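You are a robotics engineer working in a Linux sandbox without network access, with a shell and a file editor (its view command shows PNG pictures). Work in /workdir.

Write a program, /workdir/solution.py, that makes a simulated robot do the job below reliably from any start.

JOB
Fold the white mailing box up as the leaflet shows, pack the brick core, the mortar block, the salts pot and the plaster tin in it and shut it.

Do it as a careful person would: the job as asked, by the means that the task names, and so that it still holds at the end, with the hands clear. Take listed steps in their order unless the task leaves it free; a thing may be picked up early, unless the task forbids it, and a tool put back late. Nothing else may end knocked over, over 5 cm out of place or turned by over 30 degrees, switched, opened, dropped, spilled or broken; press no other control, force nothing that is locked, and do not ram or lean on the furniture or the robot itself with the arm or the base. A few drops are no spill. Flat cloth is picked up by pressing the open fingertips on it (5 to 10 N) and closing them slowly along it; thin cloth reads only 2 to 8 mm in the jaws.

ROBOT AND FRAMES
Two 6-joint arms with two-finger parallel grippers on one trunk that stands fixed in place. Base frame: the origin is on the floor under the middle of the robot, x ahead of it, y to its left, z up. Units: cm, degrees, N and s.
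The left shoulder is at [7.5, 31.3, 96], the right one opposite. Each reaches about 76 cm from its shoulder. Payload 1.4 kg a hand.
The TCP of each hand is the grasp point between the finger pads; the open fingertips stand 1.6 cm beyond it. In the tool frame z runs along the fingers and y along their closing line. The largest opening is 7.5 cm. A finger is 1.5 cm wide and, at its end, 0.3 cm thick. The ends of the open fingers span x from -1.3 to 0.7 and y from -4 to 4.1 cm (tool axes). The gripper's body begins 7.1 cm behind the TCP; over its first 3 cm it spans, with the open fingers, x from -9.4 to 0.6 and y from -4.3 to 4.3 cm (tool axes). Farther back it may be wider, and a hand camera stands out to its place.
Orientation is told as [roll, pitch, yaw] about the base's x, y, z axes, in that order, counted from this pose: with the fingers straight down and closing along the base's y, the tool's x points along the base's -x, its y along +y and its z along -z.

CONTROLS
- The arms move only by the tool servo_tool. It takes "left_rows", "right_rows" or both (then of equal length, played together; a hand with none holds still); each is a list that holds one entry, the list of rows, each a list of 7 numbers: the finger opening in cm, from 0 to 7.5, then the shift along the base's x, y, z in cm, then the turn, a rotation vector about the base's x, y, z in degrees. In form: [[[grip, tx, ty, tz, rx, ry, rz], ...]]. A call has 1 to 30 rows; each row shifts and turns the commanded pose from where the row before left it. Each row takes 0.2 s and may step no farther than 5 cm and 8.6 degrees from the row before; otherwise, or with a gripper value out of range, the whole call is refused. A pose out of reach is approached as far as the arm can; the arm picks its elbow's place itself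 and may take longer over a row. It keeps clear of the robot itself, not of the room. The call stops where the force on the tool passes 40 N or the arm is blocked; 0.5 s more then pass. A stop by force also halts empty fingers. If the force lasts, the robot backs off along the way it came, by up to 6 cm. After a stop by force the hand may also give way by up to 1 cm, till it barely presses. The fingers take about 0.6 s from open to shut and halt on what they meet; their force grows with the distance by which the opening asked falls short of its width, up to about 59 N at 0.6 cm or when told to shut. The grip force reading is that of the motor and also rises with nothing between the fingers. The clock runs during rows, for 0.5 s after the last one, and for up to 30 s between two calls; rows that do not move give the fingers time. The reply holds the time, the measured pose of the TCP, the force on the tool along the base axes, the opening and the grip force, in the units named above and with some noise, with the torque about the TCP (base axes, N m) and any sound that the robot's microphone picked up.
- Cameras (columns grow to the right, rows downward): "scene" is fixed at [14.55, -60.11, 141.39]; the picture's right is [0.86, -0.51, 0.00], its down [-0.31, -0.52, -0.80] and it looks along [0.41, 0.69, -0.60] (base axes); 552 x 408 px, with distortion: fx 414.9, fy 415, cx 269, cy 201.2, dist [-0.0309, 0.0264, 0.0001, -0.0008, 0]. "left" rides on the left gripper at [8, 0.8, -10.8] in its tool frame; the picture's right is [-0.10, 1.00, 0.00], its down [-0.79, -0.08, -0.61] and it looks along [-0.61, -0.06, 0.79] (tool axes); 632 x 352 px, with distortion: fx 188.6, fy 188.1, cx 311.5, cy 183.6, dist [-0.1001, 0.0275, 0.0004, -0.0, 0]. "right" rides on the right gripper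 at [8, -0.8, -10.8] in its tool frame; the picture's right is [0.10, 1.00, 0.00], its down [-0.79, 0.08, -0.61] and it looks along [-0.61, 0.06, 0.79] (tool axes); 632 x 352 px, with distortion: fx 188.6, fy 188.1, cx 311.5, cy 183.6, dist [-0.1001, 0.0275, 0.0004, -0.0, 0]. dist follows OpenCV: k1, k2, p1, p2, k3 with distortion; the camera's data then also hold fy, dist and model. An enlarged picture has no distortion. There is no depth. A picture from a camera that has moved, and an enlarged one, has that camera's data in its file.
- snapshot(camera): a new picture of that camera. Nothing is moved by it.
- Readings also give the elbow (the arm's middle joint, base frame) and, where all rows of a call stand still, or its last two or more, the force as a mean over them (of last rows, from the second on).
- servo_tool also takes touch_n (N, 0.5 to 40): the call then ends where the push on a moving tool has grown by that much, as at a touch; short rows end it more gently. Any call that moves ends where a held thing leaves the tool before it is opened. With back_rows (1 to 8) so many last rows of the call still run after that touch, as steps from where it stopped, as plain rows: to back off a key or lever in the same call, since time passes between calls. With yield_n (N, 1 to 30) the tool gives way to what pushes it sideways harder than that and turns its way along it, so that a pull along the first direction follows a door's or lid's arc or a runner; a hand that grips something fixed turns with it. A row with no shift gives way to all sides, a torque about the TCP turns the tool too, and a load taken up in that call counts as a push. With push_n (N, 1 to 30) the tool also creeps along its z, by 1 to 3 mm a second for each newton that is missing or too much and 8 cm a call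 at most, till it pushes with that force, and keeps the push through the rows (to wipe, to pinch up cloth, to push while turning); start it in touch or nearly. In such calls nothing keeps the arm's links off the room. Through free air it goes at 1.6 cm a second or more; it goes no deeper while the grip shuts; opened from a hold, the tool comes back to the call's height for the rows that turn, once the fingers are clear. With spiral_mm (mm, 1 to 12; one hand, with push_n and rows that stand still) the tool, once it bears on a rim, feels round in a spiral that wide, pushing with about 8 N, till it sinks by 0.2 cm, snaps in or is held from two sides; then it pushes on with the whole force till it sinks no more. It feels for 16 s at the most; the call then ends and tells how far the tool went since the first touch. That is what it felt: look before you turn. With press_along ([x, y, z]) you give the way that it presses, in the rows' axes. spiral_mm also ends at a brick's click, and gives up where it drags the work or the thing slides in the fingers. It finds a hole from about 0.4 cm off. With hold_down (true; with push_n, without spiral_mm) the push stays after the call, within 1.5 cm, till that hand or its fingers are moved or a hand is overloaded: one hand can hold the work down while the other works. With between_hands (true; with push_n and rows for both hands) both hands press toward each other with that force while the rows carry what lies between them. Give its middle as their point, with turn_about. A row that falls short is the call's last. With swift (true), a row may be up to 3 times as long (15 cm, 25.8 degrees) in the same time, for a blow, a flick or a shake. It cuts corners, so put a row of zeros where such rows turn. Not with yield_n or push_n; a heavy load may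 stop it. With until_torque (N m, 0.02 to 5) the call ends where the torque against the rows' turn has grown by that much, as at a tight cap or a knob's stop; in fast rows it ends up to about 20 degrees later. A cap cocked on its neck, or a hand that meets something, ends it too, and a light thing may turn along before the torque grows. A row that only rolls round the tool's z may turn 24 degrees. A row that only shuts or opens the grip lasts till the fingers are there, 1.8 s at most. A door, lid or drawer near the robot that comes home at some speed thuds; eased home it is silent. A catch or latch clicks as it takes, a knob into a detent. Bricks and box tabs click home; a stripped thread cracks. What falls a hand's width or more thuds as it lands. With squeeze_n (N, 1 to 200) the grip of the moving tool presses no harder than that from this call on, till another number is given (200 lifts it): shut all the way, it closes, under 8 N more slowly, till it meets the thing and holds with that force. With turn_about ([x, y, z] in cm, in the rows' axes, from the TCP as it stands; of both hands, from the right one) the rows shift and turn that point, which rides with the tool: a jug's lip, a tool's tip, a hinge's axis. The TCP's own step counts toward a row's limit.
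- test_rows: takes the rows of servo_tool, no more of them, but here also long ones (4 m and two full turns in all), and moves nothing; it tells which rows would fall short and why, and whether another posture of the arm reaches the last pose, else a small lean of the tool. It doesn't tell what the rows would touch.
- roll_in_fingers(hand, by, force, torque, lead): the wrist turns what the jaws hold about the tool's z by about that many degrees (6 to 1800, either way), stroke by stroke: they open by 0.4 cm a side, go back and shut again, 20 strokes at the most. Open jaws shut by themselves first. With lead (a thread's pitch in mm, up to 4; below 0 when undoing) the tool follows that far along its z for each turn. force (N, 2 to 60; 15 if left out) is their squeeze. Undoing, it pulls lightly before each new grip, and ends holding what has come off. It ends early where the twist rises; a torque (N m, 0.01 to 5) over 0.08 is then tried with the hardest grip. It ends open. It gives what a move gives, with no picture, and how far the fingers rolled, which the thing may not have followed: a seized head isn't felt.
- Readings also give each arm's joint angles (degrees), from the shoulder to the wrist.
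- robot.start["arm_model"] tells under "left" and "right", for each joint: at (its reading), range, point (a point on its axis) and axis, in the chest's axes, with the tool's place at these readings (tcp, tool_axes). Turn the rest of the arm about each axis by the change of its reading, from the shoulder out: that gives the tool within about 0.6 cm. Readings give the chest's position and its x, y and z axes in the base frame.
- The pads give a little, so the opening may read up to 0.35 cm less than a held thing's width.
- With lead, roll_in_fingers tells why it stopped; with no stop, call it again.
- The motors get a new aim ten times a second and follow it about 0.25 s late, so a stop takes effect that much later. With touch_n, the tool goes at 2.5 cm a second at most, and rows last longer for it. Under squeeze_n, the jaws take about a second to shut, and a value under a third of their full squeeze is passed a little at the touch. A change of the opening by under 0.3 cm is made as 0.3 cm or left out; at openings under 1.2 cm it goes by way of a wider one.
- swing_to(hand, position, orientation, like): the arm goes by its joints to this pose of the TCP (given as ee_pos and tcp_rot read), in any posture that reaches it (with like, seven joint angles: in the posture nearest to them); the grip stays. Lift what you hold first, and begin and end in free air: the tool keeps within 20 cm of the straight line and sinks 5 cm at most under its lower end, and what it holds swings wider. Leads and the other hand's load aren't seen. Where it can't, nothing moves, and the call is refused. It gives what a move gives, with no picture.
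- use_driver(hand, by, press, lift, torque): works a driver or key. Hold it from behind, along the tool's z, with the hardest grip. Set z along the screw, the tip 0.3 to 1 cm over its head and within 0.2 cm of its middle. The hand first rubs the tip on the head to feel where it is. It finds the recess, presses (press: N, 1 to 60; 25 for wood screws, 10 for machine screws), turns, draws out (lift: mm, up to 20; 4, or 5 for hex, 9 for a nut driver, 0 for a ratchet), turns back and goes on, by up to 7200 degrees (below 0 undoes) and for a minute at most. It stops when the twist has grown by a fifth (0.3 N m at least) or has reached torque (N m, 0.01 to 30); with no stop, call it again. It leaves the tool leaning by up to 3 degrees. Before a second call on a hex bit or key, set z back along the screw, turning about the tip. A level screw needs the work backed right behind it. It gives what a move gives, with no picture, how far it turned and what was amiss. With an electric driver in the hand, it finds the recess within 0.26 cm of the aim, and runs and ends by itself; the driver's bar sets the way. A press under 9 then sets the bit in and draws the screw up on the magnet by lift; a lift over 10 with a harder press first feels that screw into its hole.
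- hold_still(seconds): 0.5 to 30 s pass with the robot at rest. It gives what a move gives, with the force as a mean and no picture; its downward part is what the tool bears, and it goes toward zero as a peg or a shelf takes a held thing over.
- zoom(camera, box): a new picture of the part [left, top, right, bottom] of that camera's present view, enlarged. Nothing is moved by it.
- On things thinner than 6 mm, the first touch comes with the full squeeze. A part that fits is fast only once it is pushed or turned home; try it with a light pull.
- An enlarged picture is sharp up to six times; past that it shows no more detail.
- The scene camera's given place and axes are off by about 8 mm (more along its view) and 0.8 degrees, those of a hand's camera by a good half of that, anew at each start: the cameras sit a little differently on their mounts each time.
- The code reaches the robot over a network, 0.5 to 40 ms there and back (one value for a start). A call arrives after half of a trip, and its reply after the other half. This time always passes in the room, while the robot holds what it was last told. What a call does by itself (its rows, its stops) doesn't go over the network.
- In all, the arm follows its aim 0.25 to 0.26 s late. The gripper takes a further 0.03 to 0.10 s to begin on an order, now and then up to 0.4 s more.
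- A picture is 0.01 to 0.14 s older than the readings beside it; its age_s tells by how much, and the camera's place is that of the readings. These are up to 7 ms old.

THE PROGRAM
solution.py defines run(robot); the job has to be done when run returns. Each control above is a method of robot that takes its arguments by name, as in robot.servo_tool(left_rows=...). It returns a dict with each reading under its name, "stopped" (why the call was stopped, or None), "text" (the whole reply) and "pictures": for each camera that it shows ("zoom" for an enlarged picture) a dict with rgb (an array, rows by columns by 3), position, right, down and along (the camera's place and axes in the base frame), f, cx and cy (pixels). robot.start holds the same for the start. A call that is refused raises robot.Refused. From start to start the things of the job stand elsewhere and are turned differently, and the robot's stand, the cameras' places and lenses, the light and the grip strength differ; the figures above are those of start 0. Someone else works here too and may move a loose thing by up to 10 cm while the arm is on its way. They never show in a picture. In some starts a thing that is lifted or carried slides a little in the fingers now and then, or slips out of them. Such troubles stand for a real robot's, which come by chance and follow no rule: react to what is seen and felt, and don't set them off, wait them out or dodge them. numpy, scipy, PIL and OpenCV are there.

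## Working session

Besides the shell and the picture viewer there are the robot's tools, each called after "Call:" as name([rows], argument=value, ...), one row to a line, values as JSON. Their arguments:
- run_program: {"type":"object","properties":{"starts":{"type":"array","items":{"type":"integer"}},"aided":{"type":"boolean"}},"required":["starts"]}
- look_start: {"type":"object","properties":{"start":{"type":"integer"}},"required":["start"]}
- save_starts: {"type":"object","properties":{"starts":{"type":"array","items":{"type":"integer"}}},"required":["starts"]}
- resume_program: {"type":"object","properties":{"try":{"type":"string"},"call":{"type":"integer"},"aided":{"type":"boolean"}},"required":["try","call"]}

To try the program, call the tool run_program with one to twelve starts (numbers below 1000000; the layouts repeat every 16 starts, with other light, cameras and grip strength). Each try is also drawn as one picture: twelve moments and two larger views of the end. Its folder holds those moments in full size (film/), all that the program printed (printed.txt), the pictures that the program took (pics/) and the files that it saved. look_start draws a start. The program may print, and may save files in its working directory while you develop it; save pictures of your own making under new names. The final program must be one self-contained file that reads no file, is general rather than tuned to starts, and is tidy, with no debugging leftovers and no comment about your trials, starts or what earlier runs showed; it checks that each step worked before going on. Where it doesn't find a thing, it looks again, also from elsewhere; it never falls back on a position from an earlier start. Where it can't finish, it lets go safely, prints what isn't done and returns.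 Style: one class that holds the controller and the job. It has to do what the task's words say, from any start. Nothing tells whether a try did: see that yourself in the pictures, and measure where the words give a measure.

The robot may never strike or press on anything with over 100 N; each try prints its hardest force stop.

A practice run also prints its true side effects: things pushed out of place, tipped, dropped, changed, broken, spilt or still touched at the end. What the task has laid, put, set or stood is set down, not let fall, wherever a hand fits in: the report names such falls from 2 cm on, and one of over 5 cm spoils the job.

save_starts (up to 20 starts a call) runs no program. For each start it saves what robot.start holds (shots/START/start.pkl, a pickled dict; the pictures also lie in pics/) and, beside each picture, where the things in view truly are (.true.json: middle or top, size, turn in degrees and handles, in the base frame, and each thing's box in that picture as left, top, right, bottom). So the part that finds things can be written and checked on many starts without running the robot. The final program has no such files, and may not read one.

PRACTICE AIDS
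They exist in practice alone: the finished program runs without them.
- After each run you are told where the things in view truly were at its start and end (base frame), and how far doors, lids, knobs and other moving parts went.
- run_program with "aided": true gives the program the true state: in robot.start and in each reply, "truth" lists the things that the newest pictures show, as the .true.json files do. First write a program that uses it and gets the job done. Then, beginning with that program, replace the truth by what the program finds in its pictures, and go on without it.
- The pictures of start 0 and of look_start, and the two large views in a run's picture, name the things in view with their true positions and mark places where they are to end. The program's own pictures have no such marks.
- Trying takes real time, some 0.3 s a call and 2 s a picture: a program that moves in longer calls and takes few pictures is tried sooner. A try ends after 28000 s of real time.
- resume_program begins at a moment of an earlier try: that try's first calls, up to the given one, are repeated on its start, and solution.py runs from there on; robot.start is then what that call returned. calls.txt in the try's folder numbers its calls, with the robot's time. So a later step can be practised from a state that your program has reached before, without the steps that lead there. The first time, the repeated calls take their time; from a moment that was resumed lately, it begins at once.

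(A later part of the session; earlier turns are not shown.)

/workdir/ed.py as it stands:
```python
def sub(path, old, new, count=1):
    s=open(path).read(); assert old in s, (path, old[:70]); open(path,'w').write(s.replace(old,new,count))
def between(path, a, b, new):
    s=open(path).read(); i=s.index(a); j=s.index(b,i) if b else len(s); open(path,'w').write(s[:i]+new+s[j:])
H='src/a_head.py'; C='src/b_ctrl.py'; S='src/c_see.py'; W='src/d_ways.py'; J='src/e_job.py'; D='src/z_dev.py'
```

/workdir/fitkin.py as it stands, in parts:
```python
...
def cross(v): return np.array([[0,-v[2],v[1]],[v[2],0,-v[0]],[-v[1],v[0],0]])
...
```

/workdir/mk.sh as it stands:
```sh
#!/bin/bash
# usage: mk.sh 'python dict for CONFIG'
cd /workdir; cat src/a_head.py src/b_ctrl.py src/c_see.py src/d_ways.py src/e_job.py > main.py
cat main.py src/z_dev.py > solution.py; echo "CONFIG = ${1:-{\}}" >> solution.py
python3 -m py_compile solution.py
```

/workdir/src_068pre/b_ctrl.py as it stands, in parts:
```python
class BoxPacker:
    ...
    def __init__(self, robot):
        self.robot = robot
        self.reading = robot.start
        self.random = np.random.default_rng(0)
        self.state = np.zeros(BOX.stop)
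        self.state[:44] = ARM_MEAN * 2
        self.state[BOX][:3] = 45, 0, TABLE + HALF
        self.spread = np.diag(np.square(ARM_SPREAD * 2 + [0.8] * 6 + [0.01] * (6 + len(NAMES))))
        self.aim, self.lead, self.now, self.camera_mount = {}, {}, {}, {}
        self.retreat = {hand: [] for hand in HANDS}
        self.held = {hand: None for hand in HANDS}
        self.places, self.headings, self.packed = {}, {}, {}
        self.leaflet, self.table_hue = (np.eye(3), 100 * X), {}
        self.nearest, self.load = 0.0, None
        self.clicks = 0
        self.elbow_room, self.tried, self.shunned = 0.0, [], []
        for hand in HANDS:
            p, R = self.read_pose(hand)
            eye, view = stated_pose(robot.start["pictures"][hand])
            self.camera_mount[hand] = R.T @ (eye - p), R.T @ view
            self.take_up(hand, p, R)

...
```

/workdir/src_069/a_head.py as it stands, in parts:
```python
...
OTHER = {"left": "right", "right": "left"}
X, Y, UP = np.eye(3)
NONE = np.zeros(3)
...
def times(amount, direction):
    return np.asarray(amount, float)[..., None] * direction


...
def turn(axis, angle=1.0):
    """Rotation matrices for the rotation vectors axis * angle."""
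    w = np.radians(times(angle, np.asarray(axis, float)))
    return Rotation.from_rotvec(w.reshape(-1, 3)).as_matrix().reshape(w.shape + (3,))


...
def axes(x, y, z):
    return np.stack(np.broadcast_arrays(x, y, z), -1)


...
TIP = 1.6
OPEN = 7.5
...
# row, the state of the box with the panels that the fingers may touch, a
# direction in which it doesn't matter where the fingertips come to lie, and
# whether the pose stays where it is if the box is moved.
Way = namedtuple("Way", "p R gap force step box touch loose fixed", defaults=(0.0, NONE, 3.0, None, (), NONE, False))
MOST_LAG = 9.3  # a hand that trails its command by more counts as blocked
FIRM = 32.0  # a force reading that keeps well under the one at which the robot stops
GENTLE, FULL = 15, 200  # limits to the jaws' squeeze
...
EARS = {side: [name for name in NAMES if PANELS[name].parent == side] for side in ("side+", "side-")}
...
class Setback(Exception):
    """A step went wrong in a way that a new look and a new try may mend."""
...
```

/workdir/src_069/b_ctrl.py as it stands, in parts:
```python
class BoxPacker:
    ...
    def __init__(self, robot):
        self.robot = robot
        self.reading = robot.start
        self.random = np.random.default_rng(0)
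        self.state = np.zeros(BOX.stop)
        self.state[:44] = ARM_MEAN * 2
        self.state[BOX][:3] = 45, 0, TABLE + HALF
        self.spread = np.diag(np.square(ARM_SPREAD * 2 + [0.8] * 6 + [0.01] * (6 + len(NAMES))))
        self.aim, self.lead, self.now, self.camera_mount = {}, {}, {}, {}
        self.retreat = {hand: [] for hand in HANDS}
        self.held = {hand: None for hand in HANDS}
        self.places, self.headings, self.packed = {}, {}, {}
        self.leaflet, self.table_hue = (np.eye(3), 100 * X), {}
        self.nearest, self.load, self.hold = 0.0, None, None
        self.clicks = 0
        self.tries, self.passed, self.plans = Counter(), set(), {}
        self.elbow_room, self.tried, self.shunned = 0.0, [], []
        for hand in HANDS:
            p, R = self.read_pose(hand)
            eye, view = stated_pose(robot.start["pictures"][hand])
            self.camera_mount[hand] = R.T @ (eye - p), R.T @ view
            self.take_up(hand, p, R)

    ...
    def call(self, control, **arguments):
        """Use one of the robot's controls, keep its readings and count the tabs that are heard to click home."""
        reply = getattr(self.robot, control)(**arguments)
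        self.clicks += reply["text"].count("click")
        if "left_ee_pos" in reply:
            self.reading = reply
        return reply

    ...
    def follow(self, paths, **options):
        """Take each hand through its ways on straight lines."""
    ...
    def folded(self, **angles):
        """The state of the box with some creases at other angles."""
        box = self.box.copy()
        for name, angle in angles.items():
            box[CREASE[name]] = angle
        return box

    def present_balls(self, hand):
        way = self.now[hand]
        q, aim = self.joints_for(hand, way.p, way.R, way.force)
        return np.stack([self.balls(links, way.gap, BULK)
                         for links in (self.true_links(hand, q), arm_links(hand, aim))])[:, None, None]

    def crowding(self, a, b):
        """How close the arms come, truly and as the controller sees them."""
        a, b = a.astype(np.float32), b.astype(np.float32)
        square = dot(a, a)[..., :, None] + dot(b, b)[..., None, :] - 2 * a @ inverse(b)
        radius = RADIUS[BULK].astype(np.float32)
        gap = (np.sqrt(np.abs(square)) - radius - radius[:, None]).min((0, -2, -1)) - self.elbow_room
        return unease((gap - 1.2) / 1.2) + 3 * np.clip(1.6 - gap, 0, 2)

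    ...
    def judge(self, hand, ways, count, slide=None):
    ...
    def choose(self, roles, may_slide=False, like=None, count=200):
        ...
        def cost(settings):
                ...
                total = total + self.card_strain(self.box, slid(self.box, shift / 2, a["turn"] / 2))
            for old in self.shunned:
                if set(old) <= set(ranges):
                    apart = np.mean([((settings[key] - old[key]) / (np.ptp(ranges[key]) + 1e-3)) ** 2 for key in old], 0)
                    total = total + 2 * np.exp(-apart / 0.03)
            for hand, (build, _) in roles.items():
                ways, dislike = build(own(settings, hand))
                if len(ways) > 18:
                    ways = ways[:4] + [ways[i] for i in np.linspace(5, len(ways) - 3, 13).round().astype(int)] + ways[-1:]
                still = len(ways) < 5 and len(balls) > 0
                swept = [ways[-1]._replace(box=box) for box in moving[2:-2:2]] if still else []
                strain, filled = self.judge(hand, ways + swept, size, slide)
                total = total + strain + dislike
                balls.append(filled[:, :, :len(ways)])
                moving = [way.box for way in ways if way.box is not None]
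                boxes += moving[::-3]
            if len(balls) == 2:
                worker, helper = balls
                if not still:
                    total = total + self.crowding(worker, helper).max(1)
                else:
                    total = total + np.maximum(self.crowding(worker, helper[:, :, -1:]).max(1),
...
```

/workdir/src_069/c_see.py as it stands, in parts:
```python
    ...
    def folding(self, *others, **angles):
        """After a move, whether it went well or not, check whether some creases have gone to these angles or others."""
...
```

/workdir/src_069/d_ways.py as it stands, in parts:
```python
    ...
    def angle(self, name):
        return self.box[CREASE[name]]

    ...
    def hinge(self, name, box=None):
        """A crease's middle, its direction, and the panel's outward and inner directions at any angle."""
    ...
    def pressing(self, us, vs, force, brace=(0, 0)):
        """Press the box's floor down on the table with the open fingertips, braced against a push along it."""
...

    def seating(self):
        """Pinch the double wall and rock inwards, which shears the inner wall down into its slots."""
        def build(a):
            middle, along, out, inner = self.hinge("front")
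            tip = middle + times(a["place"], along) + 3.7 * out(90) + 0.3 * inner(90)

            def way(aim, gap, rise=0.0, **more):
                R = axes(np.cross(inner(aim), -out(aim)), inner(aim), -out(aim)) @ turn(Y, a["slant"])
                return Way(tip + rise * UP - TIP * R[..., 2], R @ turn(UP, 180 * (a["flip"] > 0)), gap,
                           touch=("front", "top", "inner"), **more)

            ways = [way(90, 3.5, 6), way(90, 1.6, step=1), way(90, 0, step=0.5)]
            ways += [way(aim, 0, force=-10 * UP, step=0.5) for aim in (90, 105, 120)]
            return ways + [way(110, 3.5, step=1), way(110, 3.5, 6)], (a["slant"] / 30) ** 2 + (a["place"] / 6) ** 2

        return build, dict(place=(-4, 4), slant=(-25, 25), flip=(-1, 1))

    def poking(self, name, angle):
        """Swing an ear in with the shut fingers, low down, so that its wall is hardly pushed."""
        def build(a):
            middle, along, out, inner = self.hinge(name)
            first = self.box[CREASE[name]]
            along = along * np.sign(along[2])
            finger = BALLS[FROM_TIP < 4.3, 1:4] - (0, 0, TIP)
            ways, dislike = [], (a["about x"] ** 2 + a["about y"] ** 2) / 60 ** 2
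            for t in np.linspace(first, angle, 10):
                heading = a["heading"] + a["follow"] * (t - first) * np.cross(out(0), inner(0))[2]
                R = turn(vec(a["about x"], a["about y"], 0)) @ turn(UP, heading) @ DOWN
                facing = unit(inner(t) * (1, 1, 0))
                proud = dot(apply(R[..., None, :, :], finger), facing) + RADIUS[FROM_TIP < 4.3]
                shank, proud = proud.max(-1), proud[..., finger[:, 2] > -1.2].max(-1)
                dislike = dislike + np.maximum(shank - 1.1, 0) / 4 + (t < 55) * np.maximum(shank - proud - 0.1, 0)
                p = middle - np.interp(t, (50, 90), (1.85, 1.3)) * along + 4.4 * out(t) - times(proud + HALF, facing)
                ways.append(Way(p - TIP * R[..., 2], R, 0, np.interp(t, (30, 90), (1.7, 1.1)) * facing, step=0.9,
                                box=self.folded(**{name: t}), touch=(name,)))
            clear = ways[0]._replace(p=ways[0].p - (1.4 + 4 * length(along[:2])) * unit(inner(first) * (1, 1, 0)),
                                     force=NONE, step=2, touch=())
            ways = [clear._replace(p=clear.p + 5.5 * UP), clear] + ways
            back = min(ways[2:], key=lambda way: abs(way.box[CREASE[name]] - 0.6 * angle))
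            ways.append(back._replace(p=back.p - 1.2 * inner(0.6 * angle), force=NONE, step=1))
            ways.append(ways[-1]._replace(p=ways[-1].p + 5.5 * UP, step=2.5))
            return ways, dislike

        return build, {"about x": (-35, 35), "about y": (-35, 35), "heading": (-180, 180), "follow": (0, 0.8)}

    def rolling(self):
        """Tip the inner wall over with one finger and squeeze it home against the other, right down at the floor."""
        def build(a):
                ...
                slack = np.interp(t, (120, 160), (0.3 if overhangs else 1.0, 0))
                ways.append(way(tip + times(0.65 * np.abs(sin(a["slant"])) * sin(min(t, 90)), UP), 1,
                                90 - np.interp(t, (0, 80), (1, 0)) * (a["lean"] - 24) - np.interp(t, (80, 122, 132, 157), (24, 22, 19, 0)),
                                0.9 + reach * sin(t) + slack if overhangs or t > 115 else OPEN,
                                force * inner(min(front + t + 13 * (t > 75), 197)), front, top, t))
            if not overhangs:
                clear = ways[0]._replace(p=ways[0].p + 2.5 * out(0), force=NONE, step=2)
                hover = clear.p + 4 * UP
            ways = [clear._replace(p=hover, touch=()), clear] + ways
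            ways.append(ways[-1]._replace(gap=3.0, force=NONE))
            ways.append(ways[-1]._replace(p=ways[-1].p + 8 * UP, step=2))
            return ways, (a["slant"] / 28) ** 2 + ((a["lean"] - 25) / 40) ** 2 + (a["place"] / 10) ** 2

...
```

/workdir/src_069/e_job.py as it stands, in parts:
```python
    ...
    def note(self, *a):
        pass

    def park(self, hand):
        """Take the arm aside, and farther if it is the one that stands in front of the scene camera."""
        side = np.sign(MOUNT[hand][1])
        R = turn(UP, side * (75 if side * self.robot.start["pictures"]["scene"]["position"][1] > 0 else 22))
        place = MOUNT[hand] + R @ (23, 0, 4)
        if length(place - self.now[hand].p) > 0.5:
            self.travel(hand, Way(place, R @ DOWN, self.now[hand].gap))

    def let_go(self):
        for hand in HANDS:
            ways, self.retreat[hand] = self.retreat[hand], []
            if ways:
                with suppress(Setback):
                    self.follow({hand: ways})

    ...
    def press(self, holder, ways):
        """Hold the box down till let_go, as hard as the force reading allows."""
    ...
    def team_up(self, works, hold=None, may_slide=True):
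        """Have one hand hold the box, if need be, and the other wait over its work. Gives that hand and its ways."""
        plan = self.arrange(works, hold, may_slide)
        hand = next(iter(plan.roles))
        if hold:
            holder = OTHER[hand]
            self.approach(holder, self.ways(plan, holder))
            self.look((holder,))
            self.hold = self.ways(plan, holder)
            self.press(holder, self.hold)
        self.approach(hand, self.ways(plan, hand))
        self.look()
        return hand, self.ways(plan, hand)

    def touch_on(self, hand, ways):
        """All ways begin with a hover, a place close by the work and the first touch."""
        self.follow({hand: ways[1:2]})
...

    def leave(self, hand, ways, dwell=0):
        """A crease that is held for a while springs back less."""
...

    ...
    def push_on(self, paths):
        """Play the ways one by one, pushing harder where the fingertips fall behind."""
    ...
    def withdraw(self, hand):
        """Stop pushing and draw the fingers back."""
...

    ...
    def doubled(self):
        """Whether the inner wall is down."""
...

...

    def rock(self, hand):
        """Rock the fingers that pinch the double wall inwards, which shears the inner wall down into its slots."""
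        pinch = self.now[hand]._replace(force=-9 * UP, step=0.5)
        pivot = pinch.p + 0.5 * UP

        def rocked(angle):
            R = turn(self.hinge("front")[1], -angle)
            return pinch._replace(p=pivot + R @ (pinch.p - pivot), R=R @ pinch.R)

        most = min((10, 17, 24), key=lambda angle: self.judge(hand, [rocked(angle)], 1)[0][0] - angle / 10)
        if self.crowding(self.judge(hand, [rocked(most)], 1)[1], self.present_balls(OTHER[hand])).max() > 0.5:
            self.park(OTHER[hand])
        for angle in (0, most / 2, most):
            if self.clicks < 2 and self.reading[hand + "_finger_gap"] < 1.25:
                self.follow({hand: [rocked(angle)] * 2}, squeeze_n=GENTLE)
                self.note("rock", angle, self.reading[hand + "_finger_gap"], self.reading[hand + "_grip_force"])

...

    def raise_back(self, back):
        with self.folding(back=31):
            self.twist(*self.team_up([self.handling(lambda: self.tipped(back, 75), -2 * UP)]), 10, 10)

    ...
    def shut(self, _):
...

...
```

```bash
cd /workdir && cat > _e1.py <<'EOF'
from ed import *
sub(H, '''# direction in which it doesn't matter where the fingertips come to lie, and
# whether the pose stays where it is if the box is moved.
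Way = namedtuple("Way", "p R gap force step box touch loose fixed", defaults=(0.0, NONE, 3.0, None, (), NONE, False))''',
'''# direction in which it doesn't matter where the fingertips come to lie,
# whether the pose stays where it is if the box is moved, and whether the
# other hand is away by then.
Way = namedtuple("Way", "p R gap force step box touch loose fixed alone",
                 defaults=(0.0, NONE, 3.0, None, (), NONE, False, False))''')
sub(C, "balls.append(filled[:, :, :len(ways)])", "balls.append(filled[:, :, [i for i, way in enumerate(ways) if not way.alone]])")
between(W, "    def seating(self):", "    def poking(self", '''    def rocking(self, a):
        """The fingers astride the top of the double wall, pinching it and rocked inwards, and raised clear of it."""
        middle, along, out, inner = self.hinge("front")
        tip = middle + times(a["place"], along) + 3.7 * out(90) + 0.3 * inner(90)

        def way(aim, gap, rise=0.0, **more):
            R = axes(np.cross(inner(aim), -out(aim)), inner(aim), -out(aim)) @ turn(Y, a["slant"])
            return Way(tip + rise * UP - TIP * R[..., 2], R @ turn(UP, 180 * (a["flip"] > 0)), gap,
                       box=self.folded(front=90, top=84, inner=96), touch=("front", "top", "inner"), **more)

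        return [way(90, 1.3, step=0.8), way(120, 0, force=-10 * UP, step=0.5, alone=True), way(90, 3, 5, step=2)]

    def seating(self):
        """Take hold of a double wall whose tabs aren't home."""
        def build(a):
            astride, rocked, clear = self.rocking(a)
            ways = [clear, astride._replace(gap=2.2), astride, rocked, clear]
            return ways, (a["slant"] / 30) ** 2 + (a["place"] / 6) ** 2

        return build, dict(place=(-4, 4), slant=(-25, 25), flip=(-1, 1))

''')
sub(W, '''            ways = [clear._replace(p=hover, touch=()), clear] + ways
            ways.append(ways[-1]._replace(gap=3.0, force=NONE))
            ways.append(ways[-1]._replace(p=ways[-1].p + 8 * UP, step=2))
''', '''            ways = [clear._replace(p=hover, touch=()), clear] + ways + self.rocking(a)
''')
sub(C, "ways = ways[:4] + [ways[i] for i in np.linspace(5, len(ways) - 3, 13).round().astype(int)] + ways[-1:]",
       "ways = ways[:4] + [ways[i] for i in np.linspace(5, len(ways) - 4, 12).round().astype(int)] + ways[-3:]")
between(J, "    def rock(self, hand):", "    def raise_back(self", '''    def seat(self, hand, astride, rocked, clear):
        """Till the tabs click, pinch the double wall and rock, which shears the inner wall down into its slots."""
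        for _ in range(3):
            if self.clicks >= 2:
                break
            self.follow({hand: [self.now[hand]._replace(gap=astride.gap, force=NONE, step=1), astride]})
            self.follow({hand: [astride._replace(gap=0)]})
            self.let_go()
            if self.crowding(self.judge(hand, [rocked], 1)[1], self.present_balls(OTHER[hand])).max() > 0.5:
                self.park(OTHER[hand])
            self.follow({hand: [rocked._replace(p=astride.p, R=astride.R), rocked]})
            self.note("rock", self.reading[hand + "_finger_gap"], self.reading[hand + "_grip_force"])
        gap = clear.gap if self.clicks >= 2 else OPEN
        self.leave(hand, [self.now[hand]._replace(gap=gap, force=NONE, step=1), clear._replace(gap=gap)])

    def roll(self, hand, ways):
        """Roll the inner wall over and pinch it shut."""
        self.touch_on(hand, ways)
        self.push_on({hand: ways[3:-1]})
        for _ in range(4):
            self.follow({hand: [ways[-1]._replace(gap=1.9), ways[-1]._replace(gap=0)]})
            self.call("hold_still", seconds=1)
            self.note("gap", self.reading[hand + "_finger_gap"], self.reading[hand + "_grip_force"])
            if self.reading[hand + "_finger_gap"] < 0.95:
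                return
        self.withdraw(hand)
        raise Setback("the inner wall doesn't close")

    def roll_front(self, _):
        sides = {side: self.angle(side) for side in EARS}
        sprung = [dict(sides, front=55, top=top, inner=inner) for top, inner in ((33, 4), (35, 72), (54, 33))]
        with self.folding(*sprung, inner=105, top=75, front=90, **sides):
            if self.doubled():
                hand, ways = self.team_up([self.seating()])
                self.touch_on(hand, ways)
            else:
                hand, ways = self.team_up([self.rolling()], self.pressing((-3, 3), (2, 5), 16))
                self.roll(hand, ways[:-3])
            self.seat(hand, *ways[-3:])

''')
sub(J, '''            self.hold = self.ways(plan, holder)
            self.press(holder, self.hold)
''', '''            self.press(holder, self.ways(plan, holder))
''')
sub(C, "self.nearest, self.load, self.hold = 0.0, None, None", "self.nearest, self.load = 0.0, None")
EOF
python3 _e1.py && grep -n "^== " runs/069_start84/log.txt | head -20; grep -n "^== " runs/069_start91/log.txt | head -14;  grep -n "^== " runs/069_start88/log.txt | head -14
```

```text
1:== 0 survey call 0 t=0 cpu=0
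10:== 1 raise_side side- call 36 t=72 cpu=5
47:== 2 raise_side side+ call 99 t=172 cpu=14
57:== 3 raise_side side+ AGAIN2 call 124 t=221 cpu=18
67:== 4 raise_side side+ AGAIN3 call 147 t=256 cpu=23
104:== 5 fold_ear front ear+ call 213 t=367 cpu=32
122:== 6 fold_ear back ear+ call 242 t=419 cpu=43
140:== 7 fold_ear front ear- call 271 t=492 cpu=68
168:== 8 fold_ear back ear- call 321 t=587 cpu=98
186:== 9 square_side side- call 359 t=654 cpu=103
194:== 10 raise_front front call 380 t=688 cpu=107
226:== 11 roll_front inner call 433 t=785 cpu=118
269:== 12 roll_front inner AGAIN2 call 488 t=869 cpu=127
296:== 13 roll_front inner AGAIN3 call 528 t=935 cpu=133
326:== 14 roll_front inner AGAIN4 call 568 t=1009 cpu=139
357:== 15 roll_front inner AGAIN5 call 606 t=1072 cpu=145
392:== 16 roll_front inner AGAIN6 call 651 t=1145 cpu=152
421:== 17 roll_front inner AGAIN7 call 691 t=1210 cpu=158
455:== 18 roll_front inner AGAIN8 call 736 t=1292 cpu=172
485:== 19 roll_front inner AGAIN9 call 778 t=1365 cpu=185
1:== 0 survey call 0 t=0 cpu=0
8:== 1 raise_side side- call 31 t=59 cpu=4
45:== 2 raise_side side+ call 90 t=152 cpu=12
54:== 3 raise_side side+ AGAIN2 call 108 t=192 cpu=26
104:== 4 fold_ear front ear+ call 183 t=315 cpu=50
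122:== 5 fold_ear back ear+ call 210 t=377 cpu=75
150:== 6 fold_ear front ear- call 258 t=476 cpu=106
179:== 7 fold_ear back ear- call 302 t=565 cpu=136
208:== 8 square_side side- call 351 t=664 cpu=166
215:== 9 square_side side+ call 371 t=694 cpu=169
222:== 10 raise_front front call 392 t=726 cpu=173
255:== 11 roll_front inner call 451 t=826 cpu=184
293:== 12 roll_front inner AGAIN2 call 498 t=906 cpu=202
322:== 13 roll_front inner AGAIN3 call 540 t=1008 cpu=235
1:== 0 survey call 0 t=0 cpu=0
12:== 1 raise_side side+ call 38 t=70 cpu=5
22:== 2 raise_side side+ AGAIN2 call 62 t=115 cpu=8
33:== 3 raise_side side+ AGAIN3 call 89 t=163 cpu=22
73:== 4 raise_side side- call 154 t=273 cpu=41
121:== 5 fold_ear front ear+ call 235 t=419 cpu=79
138:== 6 fold_ear back ear+ call 264 t=477 cpu=90
167:== 7 fold_ear front ear- call 318 t=583 cpu=121
194:== 8 fold_ear back ear- call 363 t=670 cpu=152
223:== 9 square_side side- call 424 t=792 cpu=187
231:== 10 raise_front front call 443 t=817 cpu=191
264:== 11 roll_front inner call 500 t=915 cpu=203
285:== 12 roll_front inner AGAIN2 call 534 t=974 cpu=231
318:== 13 roll_front inner AGAIN3 call 582 t=1070 cpu=250
```

```bash
cd /workdir && ./mk.sh "{'resume': {84:'069_start84/state11', 91:'069_start91/state11', 88:'069_start88/state11'}, 'before':'raise_back', 'tries':3}"
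```

```text
(no output)
```

Call:
resume_program(try="069_start84", call=433, aided=true)

```text
start 84: the program ran to its end; ended at 915 s after 90 calls; force stops 0; side effects: none; picture: runs/070_start84/film.png
truly, at the start (base frame, cm): white mailing box middle [38.9, 5.5, 74.1], turned -15.0 degrees; brick core middle [36.5, 40.1, 75.4], turned 109.0 degrees; white mailing box inside top [38.9, 5.7, 74.3], turned -15.0 degrees; mortar block middle [25.3, 44.5, 75.4], turned -167.0 degrees; salts pot middle [56.6, -30.0, 75.5], turned -125.0 degrees; plaster tin middle [38.5, -29.1, 75.3], turned -86.0 degrees; white mailing box inner wall middle [34.7, -10.5, 74.1], turned to -0.0 degrees (shut 90.0, open 0.0); white mailing box left lid wing middle [32.6, 28.5, 74.1], turned to 0.0 degrees (shut 90.0, open 0.0); white mailing box wall top middle [35.5, -7.6, 74.1], turned to -0.0 degrees (shut 90.0, open 0.0); white mailing box left back ear middle [29.0, 18.7, 74.1], turned to 0.0 degrees (shut 90.0, open 0.0); white mailing box front wall middle [36.3, -4.6, 74.1], turned to -0.0 degrees (shut 90.0, open 0.0); white mailing box left front ear middle [23.8, -1.2, 74.1], turned to -0.0 degrees (shut 90.0, open 0.0); white mailing box lid middle [44.0, 25.2, 74.1], turned to 0.0 degrees (shut 90.0, open 0.0); white mailing box back wall middle [41.5, 15.6, 74.1], turned to -0.0 degrees (shut 90.0, open 0.0); white mailing box left side middle [26.4, 8.8, 74.1], turned to 0.0 degrees (shut 90.0, open 0.0); white mailing box right front ear middle [48.8, -7.7, 74.1], turned to -0.0 degrees (shut 90.0, open 0.0)
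truly, at the end (base frame, cm): white mailing box middle [43.2, -1.8, 74.2], turned 17.0 degrees; brick core middle [36.5, 40.1, 75.4], turned 109.0 degrees; white mailing box inside top [43.2, -1.6, 74.3], turned 17.0 degrees; mortar block middle [25.3, 44.5, 75.4], turned -167.0 degrees; salts pot middle [56.6, -30.0, 75.5], turned -125.0 degrees; plaster tin middle [38.5, -29.1, 75.3], turned -86.0 degrees; white mailing box wall top middle [45.4, -8.8, 79.7], turned to 79.8 degrees (shut 90.0, open 0.0); white mailing box inner wall middle [45.3, -8.4, 77.1], turned to 99.3 degrees (shut 90.0, open 0.0); white mailing box front wall middle [45.5, -9.1, 76.9], turned to 89.6 degrees (shut 90.0, open 0.0); white mailing box left front ear middle [38.4, -10.9, 77.0], turned to 89.6 degrees (shut 90.0, open 0.0); white mailing box right side middle [52.9, 1.2, 76.9], turned to 89.6 degrees (shut 90.0, open 0.0); white mailing box left side middle [33.5, -4.8, 76.9], turned to 88.8 degrees (shut 90.0, open 0.0); white mailing box right back ear middle [48.0, 7.4, 76.9], turned to 89.3 degrees (shut 90.0, open 0.0); white mailing box left back ear middle [34.2, 2.9, 77.0], turned to 94.3 degrees (shut 90.0, open 0.0); white mailing box back wall middle [40.2, 8.2, 74.2], turned to -0.0 degrees (shut 90.0, open 0.0); leaflet middle [73.1, -4.8, 87.3], turned -86.0 degrees
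truly, parts that move: white mailing box inner wall turns from 90 (shut) to 0 (open) degrees: -0 at the start, -0 to 111.4 on the way, 99.3 at the end; white mailing box left lid wing turns from 90 (shut) to 0 (open) degrees: 0 at the start, 0 to 0 on the way, 0 at the end; white mailing box wall top turns from 90 (shut) to 0 (open) degrees: -0 at the start, -0 to 86.3 on the way, 79.8 at the end; white mailing box left back ear turns from 90 (shut) to 0 (open) degrees: 0 at the start, -16.2 to 158.3 on the way, 94.3 at the end; white mailing box front wall turns from 90 (shut) to 0 (open) degrees: -0 at the start, -0 to 92.6 on the way, 89.6 at the end; white mailing box left front ear turns from 90 (shut) to 0 (open) degrees: -0 at the start, -16.3 to 146.7 on the way, 89.6 at the end; white mailing box lid turns from 90 (shut) to 0 (open) degrees: 0 at the start, 0 to 0 on the way, -0 at the end; white mailing box back wall turns from 90 (shut) to 0 (open) degrees: -0 at the start, -1.4 to 8.1 on the way, -0 at the end
```

```bash
cd /workdir && cat runs/070_start84/log.txt | cut -c1-150
```

```text
== 11 roll_front inner call 433 t=785 cpu=1
 c433 plan 3.7 r{place:3.8 slant:-11 flip:-0.0011 lean:19} l{u:-2.4 v:4.3 heading:-32 lean:-31 effort:0.95}
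   . c436 l z0.3 -0.4 0.3 0.1 F 1.2 -1.7 -12.1 g 5.96 | front=52 be-=94 fe-=87 s-=83 be+=90 fe+=89 s+=83 at=43.1,-2.8,16/0
   . c437 l z0.2 -0.4 0.2 0.2 F 1.2 -1.8 -18.6 g 5.96 | 
   . c447 r z6.6 -0.1 -0.0 -0.0 F -0.1 0.4 0.4 g 7.44 | front=55
   . c448 r z7.8 -0.2 0.3 -0.4 F -0.4 0.1 2.1 g 7.44 | front=71 top=2
   . c449 r z8.1 -0.3 -0.6 -0.4 F 0.5 3.6 -0.2 g 7.44 | front=92 inner=10 fe-=106 fe+=105 top=12
   . c450 r z8.1 -0.3 -0.5 -0.4 F 0.8 3.9 0.9 g 7.44 | 
   . c451 r z7.7 -0.2 -0.8 0.1 F 1.5 4.8 -0.3 g 7.44 | inner=13 fe-=112 fe+=112 top=22
   . c452 r z6.6 -0.2 -0.4 0.2 F 1.5 4.0 -2.0 g 7.44 | top=41
   . c453 r z5.6 -0.2 -0.1 0.3 F 1.3 2.1 -4.1 g 7.44 | top=55
   . c454 r z4.9 -0.1 -0.0 0.2 F 1.0 1.1 -5.0 g 7.44 | fe-=109 fe+=109 top=65
   . c455 r z4.8 -0.1 -0.1 1.0 F 1.8 0.9 -9.2 g 7.48 | 
   . c456 r z4.5 -0.1 -0.0 0.9 F 1.5 0.6 -11.8 g 7.48 | inner=18
   . c457 r z4.2 -0.0 -0.0 0.7 F 1.0 0.2 -13.3 g 7.48 | inner=29 top=60
   . c458 r z4.0 0.0 0.1 1.4 F 1.5 0.4 -17.0 g 7.52 | inner=32 s+=85
   . c459 r z3.9 0.1 0.1 1.3 F 1.3 0.2 -20.1 g 7.52 | inner=34 s-=85
   . c460 r z3.7 0.1 0.1 1.3 F 0.8 -0.0 -22.6 g 7.52 | inner=42 top=55
   . c461 r z3.8 0.1 -0.0 1.8 F 1.1 1.5 -27.1 g 5.44 | inner=50 fe-=107 fe+=107 top=51
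   . c462 r z3.8 0.1 -0.1 1.8 F 1.0 1.7 -26.5 g 5.44 | inner=52
   . c463 r z3.7 0.1 -0.1 1.7 F 0.9 1.6 -26.4 g 5.44 | s-=87 s+=87
   . c464 r z3.7 0.1 -0.1 2.4 F 1.8 2.5 -28.5 g 5.2 | inner=57
   . c465 r z3.6 0.1 -0.2 2.3 F 1.7 2.4 -28.0 g 5.2 | inner=59 fe-=105 fe+=105
   . c466 r z3.5 0.1 -0.2 2.2 F 1.6 2.3 -27.4 g 5.2 | inner=62
   . c467 r z10.3 -0.1 0.1 -0.1 F -0.0 -0.2 0.0 g 7.48 | front=53 inner=30 fe-=87 s-=85 fe+=89 s+=89 top=40
 c467 setback the card didn't move as it should
 c471 seen 7-11 all 447-39 inner=34 
 c476 seen 22-19 all 745-101 inner=47 WRONG inner=47/30 
 c481 seen 26-29 all 374-73 inner=54 WRONG inner=54/30 
 c486 seen 50-27 all 658-67 inner=9 WRONG inner=9/30 WRONG top=63/40 
== 12 roll_front inner AGAIN2 call 486 t=856 cpu=16
 c486 plan 3.4 r{place:2.4 slant:-7 flip:-1 lean:30} l{u:-2.5 v:4 heading:-39 lean:-28 effort:1}
   . c490 l z0.3 -0.6 0.4 0.1 F 0.9 -1.4 -11.7 g 5.96 | 
   . c491 l z0.1 -0.5 0.2 0.2 F 0.9 -1.6 -19.0 g 5.96 | 
   . c499 r z6.6 -0.1 0.1 -0.2 F -0.2 0.0 0.8 g 7.48 | front=57
   . c500 r z6.3 -0.1 -0.1 -0.4 F -0.3 0.2 0.8 g 7.48 | front=72 inner=32 top=45
   . c501 r z4.5 -0.1 -0.5 -0.7 F -0.2 0.2 -0.5 g 7.48 | front=88 inner=39 fe-=90 top=57
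   . c502 r z4.7 -0.2 -0.1 -0.7 F -0.1 -0.1 1.7 g 7.48 | front=86
   . c503 r z4.8 -0.2 0.1 -0.6 F -0.1 -0.6 2.6 g 7.48 | front=84
   . c504 r z4.8 -0.2 0.1 -0.1 F 0.6 -0.6 1.4 g 7.48 | 
   . c505 r z4.2 -0.0 -0.3 0.3 F 0.9 -0.6 -0.5 g 7.52 | front=80 inner=43 fe-=88 top=62
   . c506 r z3.3 0.0 -0.2 0.2 F 0.8 -0.6 -2.9 g 7.52 | front=82 inner=51 s-=88 top=65
   . c507 r z2.3 0.1 -0.5 -0.3 F 0.3 -0.4 -2.9 g 5.48 | front=86 inner=57 top=76
   . c508 r z1.8 0.1 -0.0 -0.1 F -0.2 -1.0 -1.3 g 5.16 | top=78
   . c509 r z0.8 0.0 0.2 -0.3 F -0.1 -1.3 -1.5 g 4.24 | front=88 inner=59 top=83
   . c510 r z0.4 -0.1 -0.0 -0.4 F 0.1 -1.0 -1.4 g 2.88 | inner=73 fe-=90 top=86
   . c511 r z0.5 -0.1 -0.1 -0.4 F 0.2 -1.0 -0.9 g 2.88 | 
   . c512 r z0.5 -0.1 -0.1 -0.4 F 0.3 -1.0 -0.3 g 2.88 | 
   . c513 r z0.3 0.1 -0.2 -0.3 F -0.2 -1.3 -4.9 | front=90 inner=111 top=69
 c514 gap 0.84 38
   . c515 r z2.5 -0.4 0.0 -1.3 F 0.1 -0.3 3.5 g 1.28 | inner=105
   . c516 r z2.6 -0.4 -0.1 -1.2 F 0.1 -0.1 3.1 | inner=111
   . c517 l | at=43.1,-2.9,16/0
   ## c519 heard: click, click
   . c519 r z4.3 -0.1 1.6 0.8 F 2.5 -2.8 -9.2 | back=8 inner=99 top=81 at=43.1,-1.5,17/8
 c519 rock 1.4 54
   . c520 r | back=0 at=43.2,-1.8,17/0
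 c523 seen 647-43 all 647-43 
STOPPED BY HARNESS
== 13 end call 523 t=914 cpu=21
LEFT 9 front=90 inner=99 be-=94 fe-=90 s-=89 be+=89 fe+=90 s+=90 top=80 at=43.2,-1.8,17/0
```

Call:
resume_program(try="069_start91", call=451, aided=true)

```text
start 91: the program ran to its end; ended at 914 s after 43 calls; force stops 2, the hardest at 40 N; side effects: none; picture: runs/071_start91/film.png
truly, at the start (base frame, cm): white mailing box middle [44.8, 5.5, 74.1], turned -24.0 degrees; brick core middle [54.5, 42.9, 75.4], turned 170.0 degrees; white mailing box inside top [44.8, 5.7, 74.3], turned -24.0 degrees; mortar block middle [47.2, 49.0, 75.4], turned 3.0 degrees; salts pot middle [45.1, -22.5, 75.5], turned 48.0 degrees; plaster tin middle [33.0, -27.1, 75.3], turned -119.0 degrees; white mailing box left front ear middle [28.8, 1.3, 74.1], turned to -0.0 degrees (shut 90.0, open 0.0); white mailing box inner wall middle [38.1, -9.7, 74.1], turned to -0.0 degrees (shut 90.0, open 0.0); white mailing box wall top middle [39.3, -6.9, 74.1], turned to -0.0 degrees (shut 90.0, open 0.0); white mailing box front wall middle [40.6, -4.0, 74.1], turned to -0.0 degrees (shut 90.0, open 0.0); white mailing box left side middle [32.9, 10.7, 74.1], turned to 0.0 degrees (shut 90.0, open 0.0); white mailing box right front ear middle [52.4, -9.1, 74.1], turned to -0.0 degrees (shut 90.0, open 0.0); white mailing box left back ear middle [37.1, 20.1, 74.1], turned to 0.0 degrees (shut 90.0, open 0.0); white mailing box right side middle [56.6, 0.3, 74.1], turned to 0.0 degrees (shut 90.0, open 0.0); white mailing box back wall middle [49.0, 15.0, 74.1], turned to -0.0 degrees (shut 90.0, open 0.0); white mailing box left lid wing middle [42.3, 29.2, 74.1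], turned to 0.0 degrees (shut 90.0, open 0.0)
truly, at the end (base frame, cm): white mailing box middle [47.1, 9.6, 74.2], turned -4.0 degrees; brick core middle [54.9, 44.8, 75.4], turned -176.0 degrees; white mailing box inside top [47.1, 9.7, 74.3], turned -4.0 degrees; mortar block middle [47.2, 49.0, 75.4], turned 3.0 degrees; salts pot middle [45.1, -22.5, 75.5], turned 48.0 degrees; plaster tin middle [33.0, -27.1, 75.3], turned -119.0 degrees; white mailing box wall top middle [46.6, 2.2, 79.6], turned to 92.3 degrees (shut 90.0, open 0.0); white mailing box front wall middle [46.5, 1.9, 76.9], turned to 89.5 degrees (shut 90.0, open 0.0); white mailing box inner wall middle [46.6, 2.6, 76.9], turned to 87.0 degrees (shut 90.0, open 0.0); white mailing box left front ear middle [39.4, 2.8, 76.9], turned to 89.6 degrees (shut 90.0, open 0.0); white mailing box left side middle [37.0, 10.3, 76.9], turned to 90.1 degrees (shut 90.0, open 0.0); white mailing box right side middle [57.2, 8.8, 76.9], turned to 91.4 degrees (shut 90.0, open 0.0); white mailing box left back ear middle [40.4, 16.8, 76.9], turned to 102.9 degrees (shut 90.0, open 0.0); white mailing box right back ear middle [54.8, 16.3, 76.8], turned to 90.0 degrees (shut 90.0, open 0.0); white mailing box back wall middle [47.9, 20.0, 74.2], turned to -0.1 degrees (shut 90.0, open 0.0); white mailing box lid middle [48.7, 29.8, 74.1], turned to 0.0 degrees (shut 90.0, open 0.0)
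truly, parts that move: white mailing box left front ear turns from 90 (shut) to 0 (open) degrees: -0 at the start, -48.5 to 151.7 on the way, 89.6 at the end; white mailing box inner wall turns from 90 (shut) to 0 (open) degrees: -0 at the start, -0 to 108.8 on the way, 87 at the end; white mailing box wall top turns from 90 (shut) to 0 (open) degrees: -0 at the start, -0 to 98.6 on the way, 92.3 at the end; white mailing box front wall turns from 90 (shut) to 0 (open) degrees: -0 at the start, -0.1 to 90.6 on the way, 89.5 at the end; white mailing box left side turns from 90 (shut) to 0 (open) degrees: 0 at the start, 0 to 152 on the way, 90.1 at the end; white mailing box right front ear turns from 90 (shut) to 0 (open) degrees: -0 at the start, -68.9 to 158.5 on the way, 89.6 at the end; white mailing box left back ear turns from 90 (shut) to 0 (open) degrees: 0 at the start, -48.4 to 172 on the way, 102.9 at the end; white mailing box right side turns from 90 (shut) to 0 (open) degrees: 0 at the start, 0 to 158.2 on the way, 91.4 at the end
```

Call:
resume_program(try="069_start88", call=500, aided=true)

```text
start 88: the program ran to its end; ended at 980 s after 39 calls; force stops 0; side effects: none; picture: runs/072_start88/film.png
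truly, at the start (base frame, cm): white mailing box middle [34.5, -4.3, 74.1], turned -4.0 degrees; brick core middle [30.4, 44.7, 75.4], turned -50.0 degrees; white mailing box inside top [34.6, -4.1, 74.3], turned -4.0 degrees; mortar block middle [28.7, 33.0, 75.4], turned -94.0 degrees; salts pot middle [45.8, -27.7, 75.5], turned -62.0 degrees; plaster tin middle [36.7, -35.8, 75.3], turned -37.0 degrees; white mailing box back wall middle [35.3, 6.1, 74.1], turned to -0.0 degrees (shut 90.0, open 0.0); white mailing box lid middle [36.1, 16.0, 74.1], turned to 0.0 degrees (shut 90.0, open 0.0); white mailing box left lid wing middle [24.4, 17.2, 74.1], turned to 0.0 degrees (shut 90.0, open 0.0); white mailing box left back ear middle [22.5, 6.9, 74.1], turned to 0.0 degrees (shut 90.0, open 0.0); white mailing box front wall middle [33.8, -14.7, 74.1], turned to -0.0 degrees (shut 90.0, open 0.0); white mailing box wall top middle [33.5, -17.8, 74.1], turned to -0.0 degrees (shut 90.0, open 0.0); white mailing box inner wall middle [33.3, -20.8, 74.1], turned to -0.0 degrees (shut 90.0, open 0.0); white mailing box left front ear middle [20.9, -13.6, 74.1], turned to -0.0 degrees (shut 90.0, open 0.0); white mailing box lid flap middle [36.8, 25.4, 74.1], turned to 0.0 degrees (shut 90.0, open 0.0); white mailing box left side middle [21.7, -3.3, 74.1], turned to 0.0 degrees (shut 90.0, open 0.0)
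truly, at the end (base frame, cm): white mailing box middle [43.8, -5.1, 74.2], turned 8.0 degrees; brick core middle [30.4, 44.7, 75.4], turned -50.0 degrees; white mailing box inside top [43.8, -4.9, 74.3], turned 8.0 degrees; mortar block middle [25.9, 34.9, 75.4], turned -116.0 degrees; salts pot middle [45.8, -27.7, 75.5], turned -62.0 degrees; plaster tin middle [36.7, -35.8, 75.3], turned -37.0 degrees; white mailing box wall top middle [44.8, -12.3, 79.7], turned to 77.5 degrees (shut 90.0, open 0.0); white mailing box inner wall middle [44.8, -12.0, 77.1], turned to 101.5 degrees (shut 90.0, open 0.0); white mailing box front wall middle [44.9, -12.7, 76.9], turned to 89.6 degrees (shut 90.0, open 0.0); white mailing box right side middle [53.9, -3.6, 76.9], turned to 88.7 degrees (shut 90.0, open 0.0); white mailing box right back ear middle [50.0, 3.2, 77.0], turned to 91.2 degrees (shut 90.0, open 0.0); white mailing box left side middle [33.7, -6.5, 76.9], turned to 88.7 degrees (shut 90.0, open 0.0); white mailing box left back ear middle [35.6, 1.1, 77.0], turned to 91.1 degrees (shut 90.0, open 0.0); white mailing box back wall middle [42.3, 5.3, 74.1], turned to -0.0 degrees (shut 90.0, open 0.0); leaflet middle [70.4, 3.6, 87.3], turned -78.0 degrees; white mailing box lid middle [40.9, 15.1, 74.1], turned to -0.0 degrees (shut 90.0, open 0.0)
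truly, parts that move: white mailing box back wall turns from 90 (shut) to 0 (open) degrees: -0 at the start, -1.5 to 7.1 on the way, -0 at the end; white mailing box lid turns from 90 (shut) to 0 (open) degrees: 0 at the start, -0.2 to 0.2 on the way, -0 at the end; white mailing box left lid wing turns from 90 (shut) to 0 (open) degrees: 0 at the start, 0 to 0.2 on the way, 0.2 at the end; white mailing box left back ear turns from 90 (shut) to 0 (open) degrees: 0 at the start, -14 to 153.4 on the way, 91.1 at the end; white mailing box front wall turns from 90 (shut) to 0 (open) degrees: -0 at the start, -0 to 92 on the way, 89.6 at the end; white mailing box wall top turns from 90 (shut) to 0 (open) degrees: -0 at the start, -0 to 79.5 on the way, 77.5 at the end; white mailing box inner wall turns from 90 (shut) to 0 (open) degrees: -0 at the start, -0 to 110.8 on the way, 101.5 at the end; white mailing box left front ear turns from 90 (shut) to 0 (open) degrees: -0 at the start, -14 to 149.1 on the way, 89.6 at the end
```

```bash
cd /workdir && cat runs/071_start91/log.txt runs/072_start88/log.txt | cut -c1-130
```

```text
== 11 roll_front inner call 451 t=826 cpu=1
 c451 plan 5.4 r{place:-1.1 slant:-30 flip:-0.94 lean:34} l{u:1.7 v:2.6 heading:-117 lean:-41 effort:0.97}
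 c451 else 4.8 r{place:-1.1 slant:-27 flip:-0.4 lean:10} l{u:2.8 v:4.9 heading:-124 lean:-32 effort:0.98} SLIDE{x:-5.6 y:-4.8 turn
   . c454 l z0.4 -0.1 0.3 0.1 F 0.4 -0.5 -9.0 g 6.04 | front=51 be-=103 fe-=91 s-=90 be+=90 fe+=94 s+=91 at=46.5,8.6,-3/0
   . c455 l z0.2 0.0 0.3 0.1 F 0.6 -0.4 -15.7 g 6.04 | 
   . c463 r z6.3 0.1 0.0 -0.1 F -1.6 -1.2 1.8 g 7.26 | front=59
   . c464 r z7.4 -0.0 0.1 -0.2 F -1.6 -1.0 2.5 g 7.26 | front=74
   . c465 r z7.5 -0.1 -0.7 -0.4 F 1.3 5.1 -2.7 g 7.45 | front=91 inner=12 fe-=94 top=18
   . c466 r z7.5 -0.1 -0.7 -0.5 F 0.8 5.2 -0.4 g 7.45 | 
   . c467 r z8.3 0.2 -0.0 0.1 F 0.0 4.3 1.4 g 7.49 | top=21
   . c468 r z8.1 0.4 0.5 0.6 F 0.1 3.3 -1.5 g 7.49 | top=34
   . c469 r z7.9 0.4 0.6 0.6 F -0.7 1.9 -2.6 g 7.49 | 
   . c470 r z7.4 0.2 0.7 0.3 F -1.5 0.0 -3.0 g 7.49 | top=38
   . c471 r z6.0 -0.0 0.5 -0.0 F -0.9 -0.7 -4.4 g 7.49 | top=57
   . c472 r z4.2 -0.2 -0.5 -1.0 F -1.5 -2.1 -3.2 g 7.49 | front=81 fe-=90 top=92
   . c473 r z4.2 -0.2 -0.7 -0.5 F 0.9 0.8 -4.9 g 7.49 | 
   . c474 r z4.4 -0.2 -0.5 -0.5 F 1.0 1.1 -3.4 g 7.49 | front=84 inner=8
   . c475 r z4.7 -0.2 -0.1 -0.3 F 0.4 0.3 -1.3 g 7.49 | front=89 top=84
   . c476 r z3.9 -0.1 -0.0 -0.1 F 0.9 -0.2 -2.0 g 7.49 | top=93
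   . c477 r z3.4 0.1 0.1 0.2 F 1.5 0.2 -3.9 g 7.49 | inner=10 top=97
   . c478 r z3.1 0.2 0.2 0.4 F 1.7 0.2 -5.5 g 5.43 | inner=16 top=99
   . c479 r z1.9 0.2 -0.0 0.0 F -0.3 -1.6 -4.4 g 5.17 | inner=36
   . c480 r z0.7 -0.0 0.0 -0.4 F -1.1 -2.4 -2.4 g 4.26 | inner=50 fe+=92
   . c481 r z0.6 -0.2 0.2 -0.4 F -0.8 -2.7 -0.6 g 3.15 | inner=57
   . c482 r z0.6 -0.1 0.1 -0.3 F -0.6 -2.7 -0.1 g 3.12 | 
   . c483 r z0.6 -0.1 0.2 -0.4 F -0.1 -2.6 -0.3 g 3.12 | 
   . c484 r z0.6 0.0 0.1 -0.1 F -0.2 -1.9 -4.2 | inner=109 fe+=90 top=71
 c485 gap 0.87 33
   . c486 r z3.4 -0.1 -0.2 -0.4 F -1.0 -0.7 2.3 g 1.37 | inner=101 top=78
   . c487 r z3.4 -0.0 -0.2 -0.4 F -1.0 -0.6 2.3 | 
   ## c490 heard: click, click
   . c490 r z4.4 0.8 3.5 1.1 F 0.8 -2.2 -5.6 | back=4 inner=86 top=94 at=47.3,11.0,-5/4
 c490 rock 1.5 51
   . c491 r | back=0 top=92 at=47.1,9.6,-4/0
 c494 seen 635-82 all 635-82 
STOPPED BY HARNESS
== 12 end call 494 t=914 cpu=40
LEFT 9 front=90 inner=87 be-=103 fe-=90 s-=90 be+=90 fe+=90 s+=91 top=92 at=47.1,9.6,-4/0
== 11 roll_front inner call 500 t=915 cpu=1
 c500 plan 5.6 r{place:4.8 slant:-12 flip:-0.45 lean:17} l{u:-2.3 v:5 heading:-30 lean:-26 effort:0.96}
 c500 else 4.2 r{place:-2.5 slant:-28 flip:-0.48 lean:19} l{u:2.6 v:4.7 heading:-128 lean:-39 effort:1} SLIDE{x:-2.7 y:4.2 turn:6.
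   . c503 l z0.2 -0.7 0.1 0.1 F 1.8 -0.8 -10.5 g 6.02 | front=52 be-=91 fe-=89 s-=84 be+=91 fe+=92 s+=84 at=43.5,-5.4,7/0
   . c504 l z0.1 -0.7 -0.1 0.2 F 2.4 -1.0 -17.3 g 6.02 | 
   . c513 r z6.9 0.0 -0.1 0.0 F -0.1 0.5 -0.2 g 7.3 | front=55
   . c514 r z8.1 -0.1 0.3 -0.3 F -0.0 0.4 1.5 g 7.3 | front=71 top=2
   . c515 r z8.4 -0.2 -0.6 -0.1 F 0.3 3.5 -1.5 g 7.26 | front=92 inner=9 fe-=104 fe+=104 top=11
   . c516 r z7.6 -0.3 -0.5 -0.0 F 0.9 3.7 -3.1 g 7.3 | inner=13 fe-=108 fe+=107 top=26
   . c517 r z6.4 -0.3 -0.2 0.0 F 0.9 2.7 -3.4 g 7.3 | top=46
   . c518 r z5.4 -0.2 -0.2 0.1 F 1.3 1.5 -5.4 g 7.3 | top=60
   . c519 r z5.0 -0.2 -0.1 0.2 F 1.1 0.6 -6.3 g 7.33 | inner=16 fe-=104 fe+=104 top=64
   . c520 r z4.7 -0.2 -0.1 0.9 F 1.6 0.3 -10.4 g 7.33 | inner=23 top=62
   . c521 r z4.4 -0.2 0.0 0.7 F 1.2 -0.1 -12.3 g 7.33 | inner=32 top=59
   . c522 r z4.3 -0.1 -0.0 0.6 F 1.0 -0.3 -13.9 g 7.33 | inner=35
   . c523 r z3.8 -0.1 -0.0 1.0 F 1.1 -0.2 -17.0 g 7.36 | inner=57 fe-=101 fe+=101 top=47
   . c524 r z3.4 -0.1 -0.1 0.8 F 0.8 -0.2 -19.4 g 7.36 | inner=72 fe-=99 fe+=99 top=40
   . c525 r z1.4 -0.3 -0.7 -1.3 F -0.5 -1.2 -13.4 g 7.46 | front=88 inner=74 fe-=89 s-=87 fe+=89 s+=87 top=69
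   . c526 r z0.4 -0.5 -1.0 -0.4 F -0.2 -1.0 -4.3 g 3.04 | inner=102
   . c527 r z0.4 -0.5 -0.8 -0.4 F 0.6 -0.1 -3.7 g 3.04 | 
   . c528 r z0.4 -0.2 0.1 -0.5 F 0.5 -0.5 -1.7 g 3.07 | inner=94 top=64
   . c529 r z0.4 -0.0 0.0 -0.3 F -0.8 -2.1 -3.9 | front=90 inner=111 top=70
 c530 gap 0.83 53
   . c531 r z2.5 -0.4 0.2 -1.3 F -0.2 -1.0 4.0 g 1.31 | top=63
   . c532 r z2.6 -0.4 0.1 -1.3 F -0.2 -0.7 4.0 | top=70 at=43.5,-5.5,7/0
   . c533 l | at=43.6,-5.6,7/0
   ## c535 heard: click, click
   . c535 r z4.2 -0.2 1.6 0.8 F 1.9 -2.3 -3.9 | back=7 inner=101 s-=89 s+=89 top=80 at=43.4,-4.3,8/7
 c535 rock 1.5 53
   . c536 r | back=0 top=78 at=43.8,-5.1,8/0
 c539 seen 410-57 all 410-57 
STOPPED BY HARNESS
== 12 end call 539 t=980 cpu=16
LEFT 9 front=90 inner=102 be-=91 fe-=90 s-=89 be+=91 fe+=90 s+=89 top=78 at=43.8,-5.1,8/0
```

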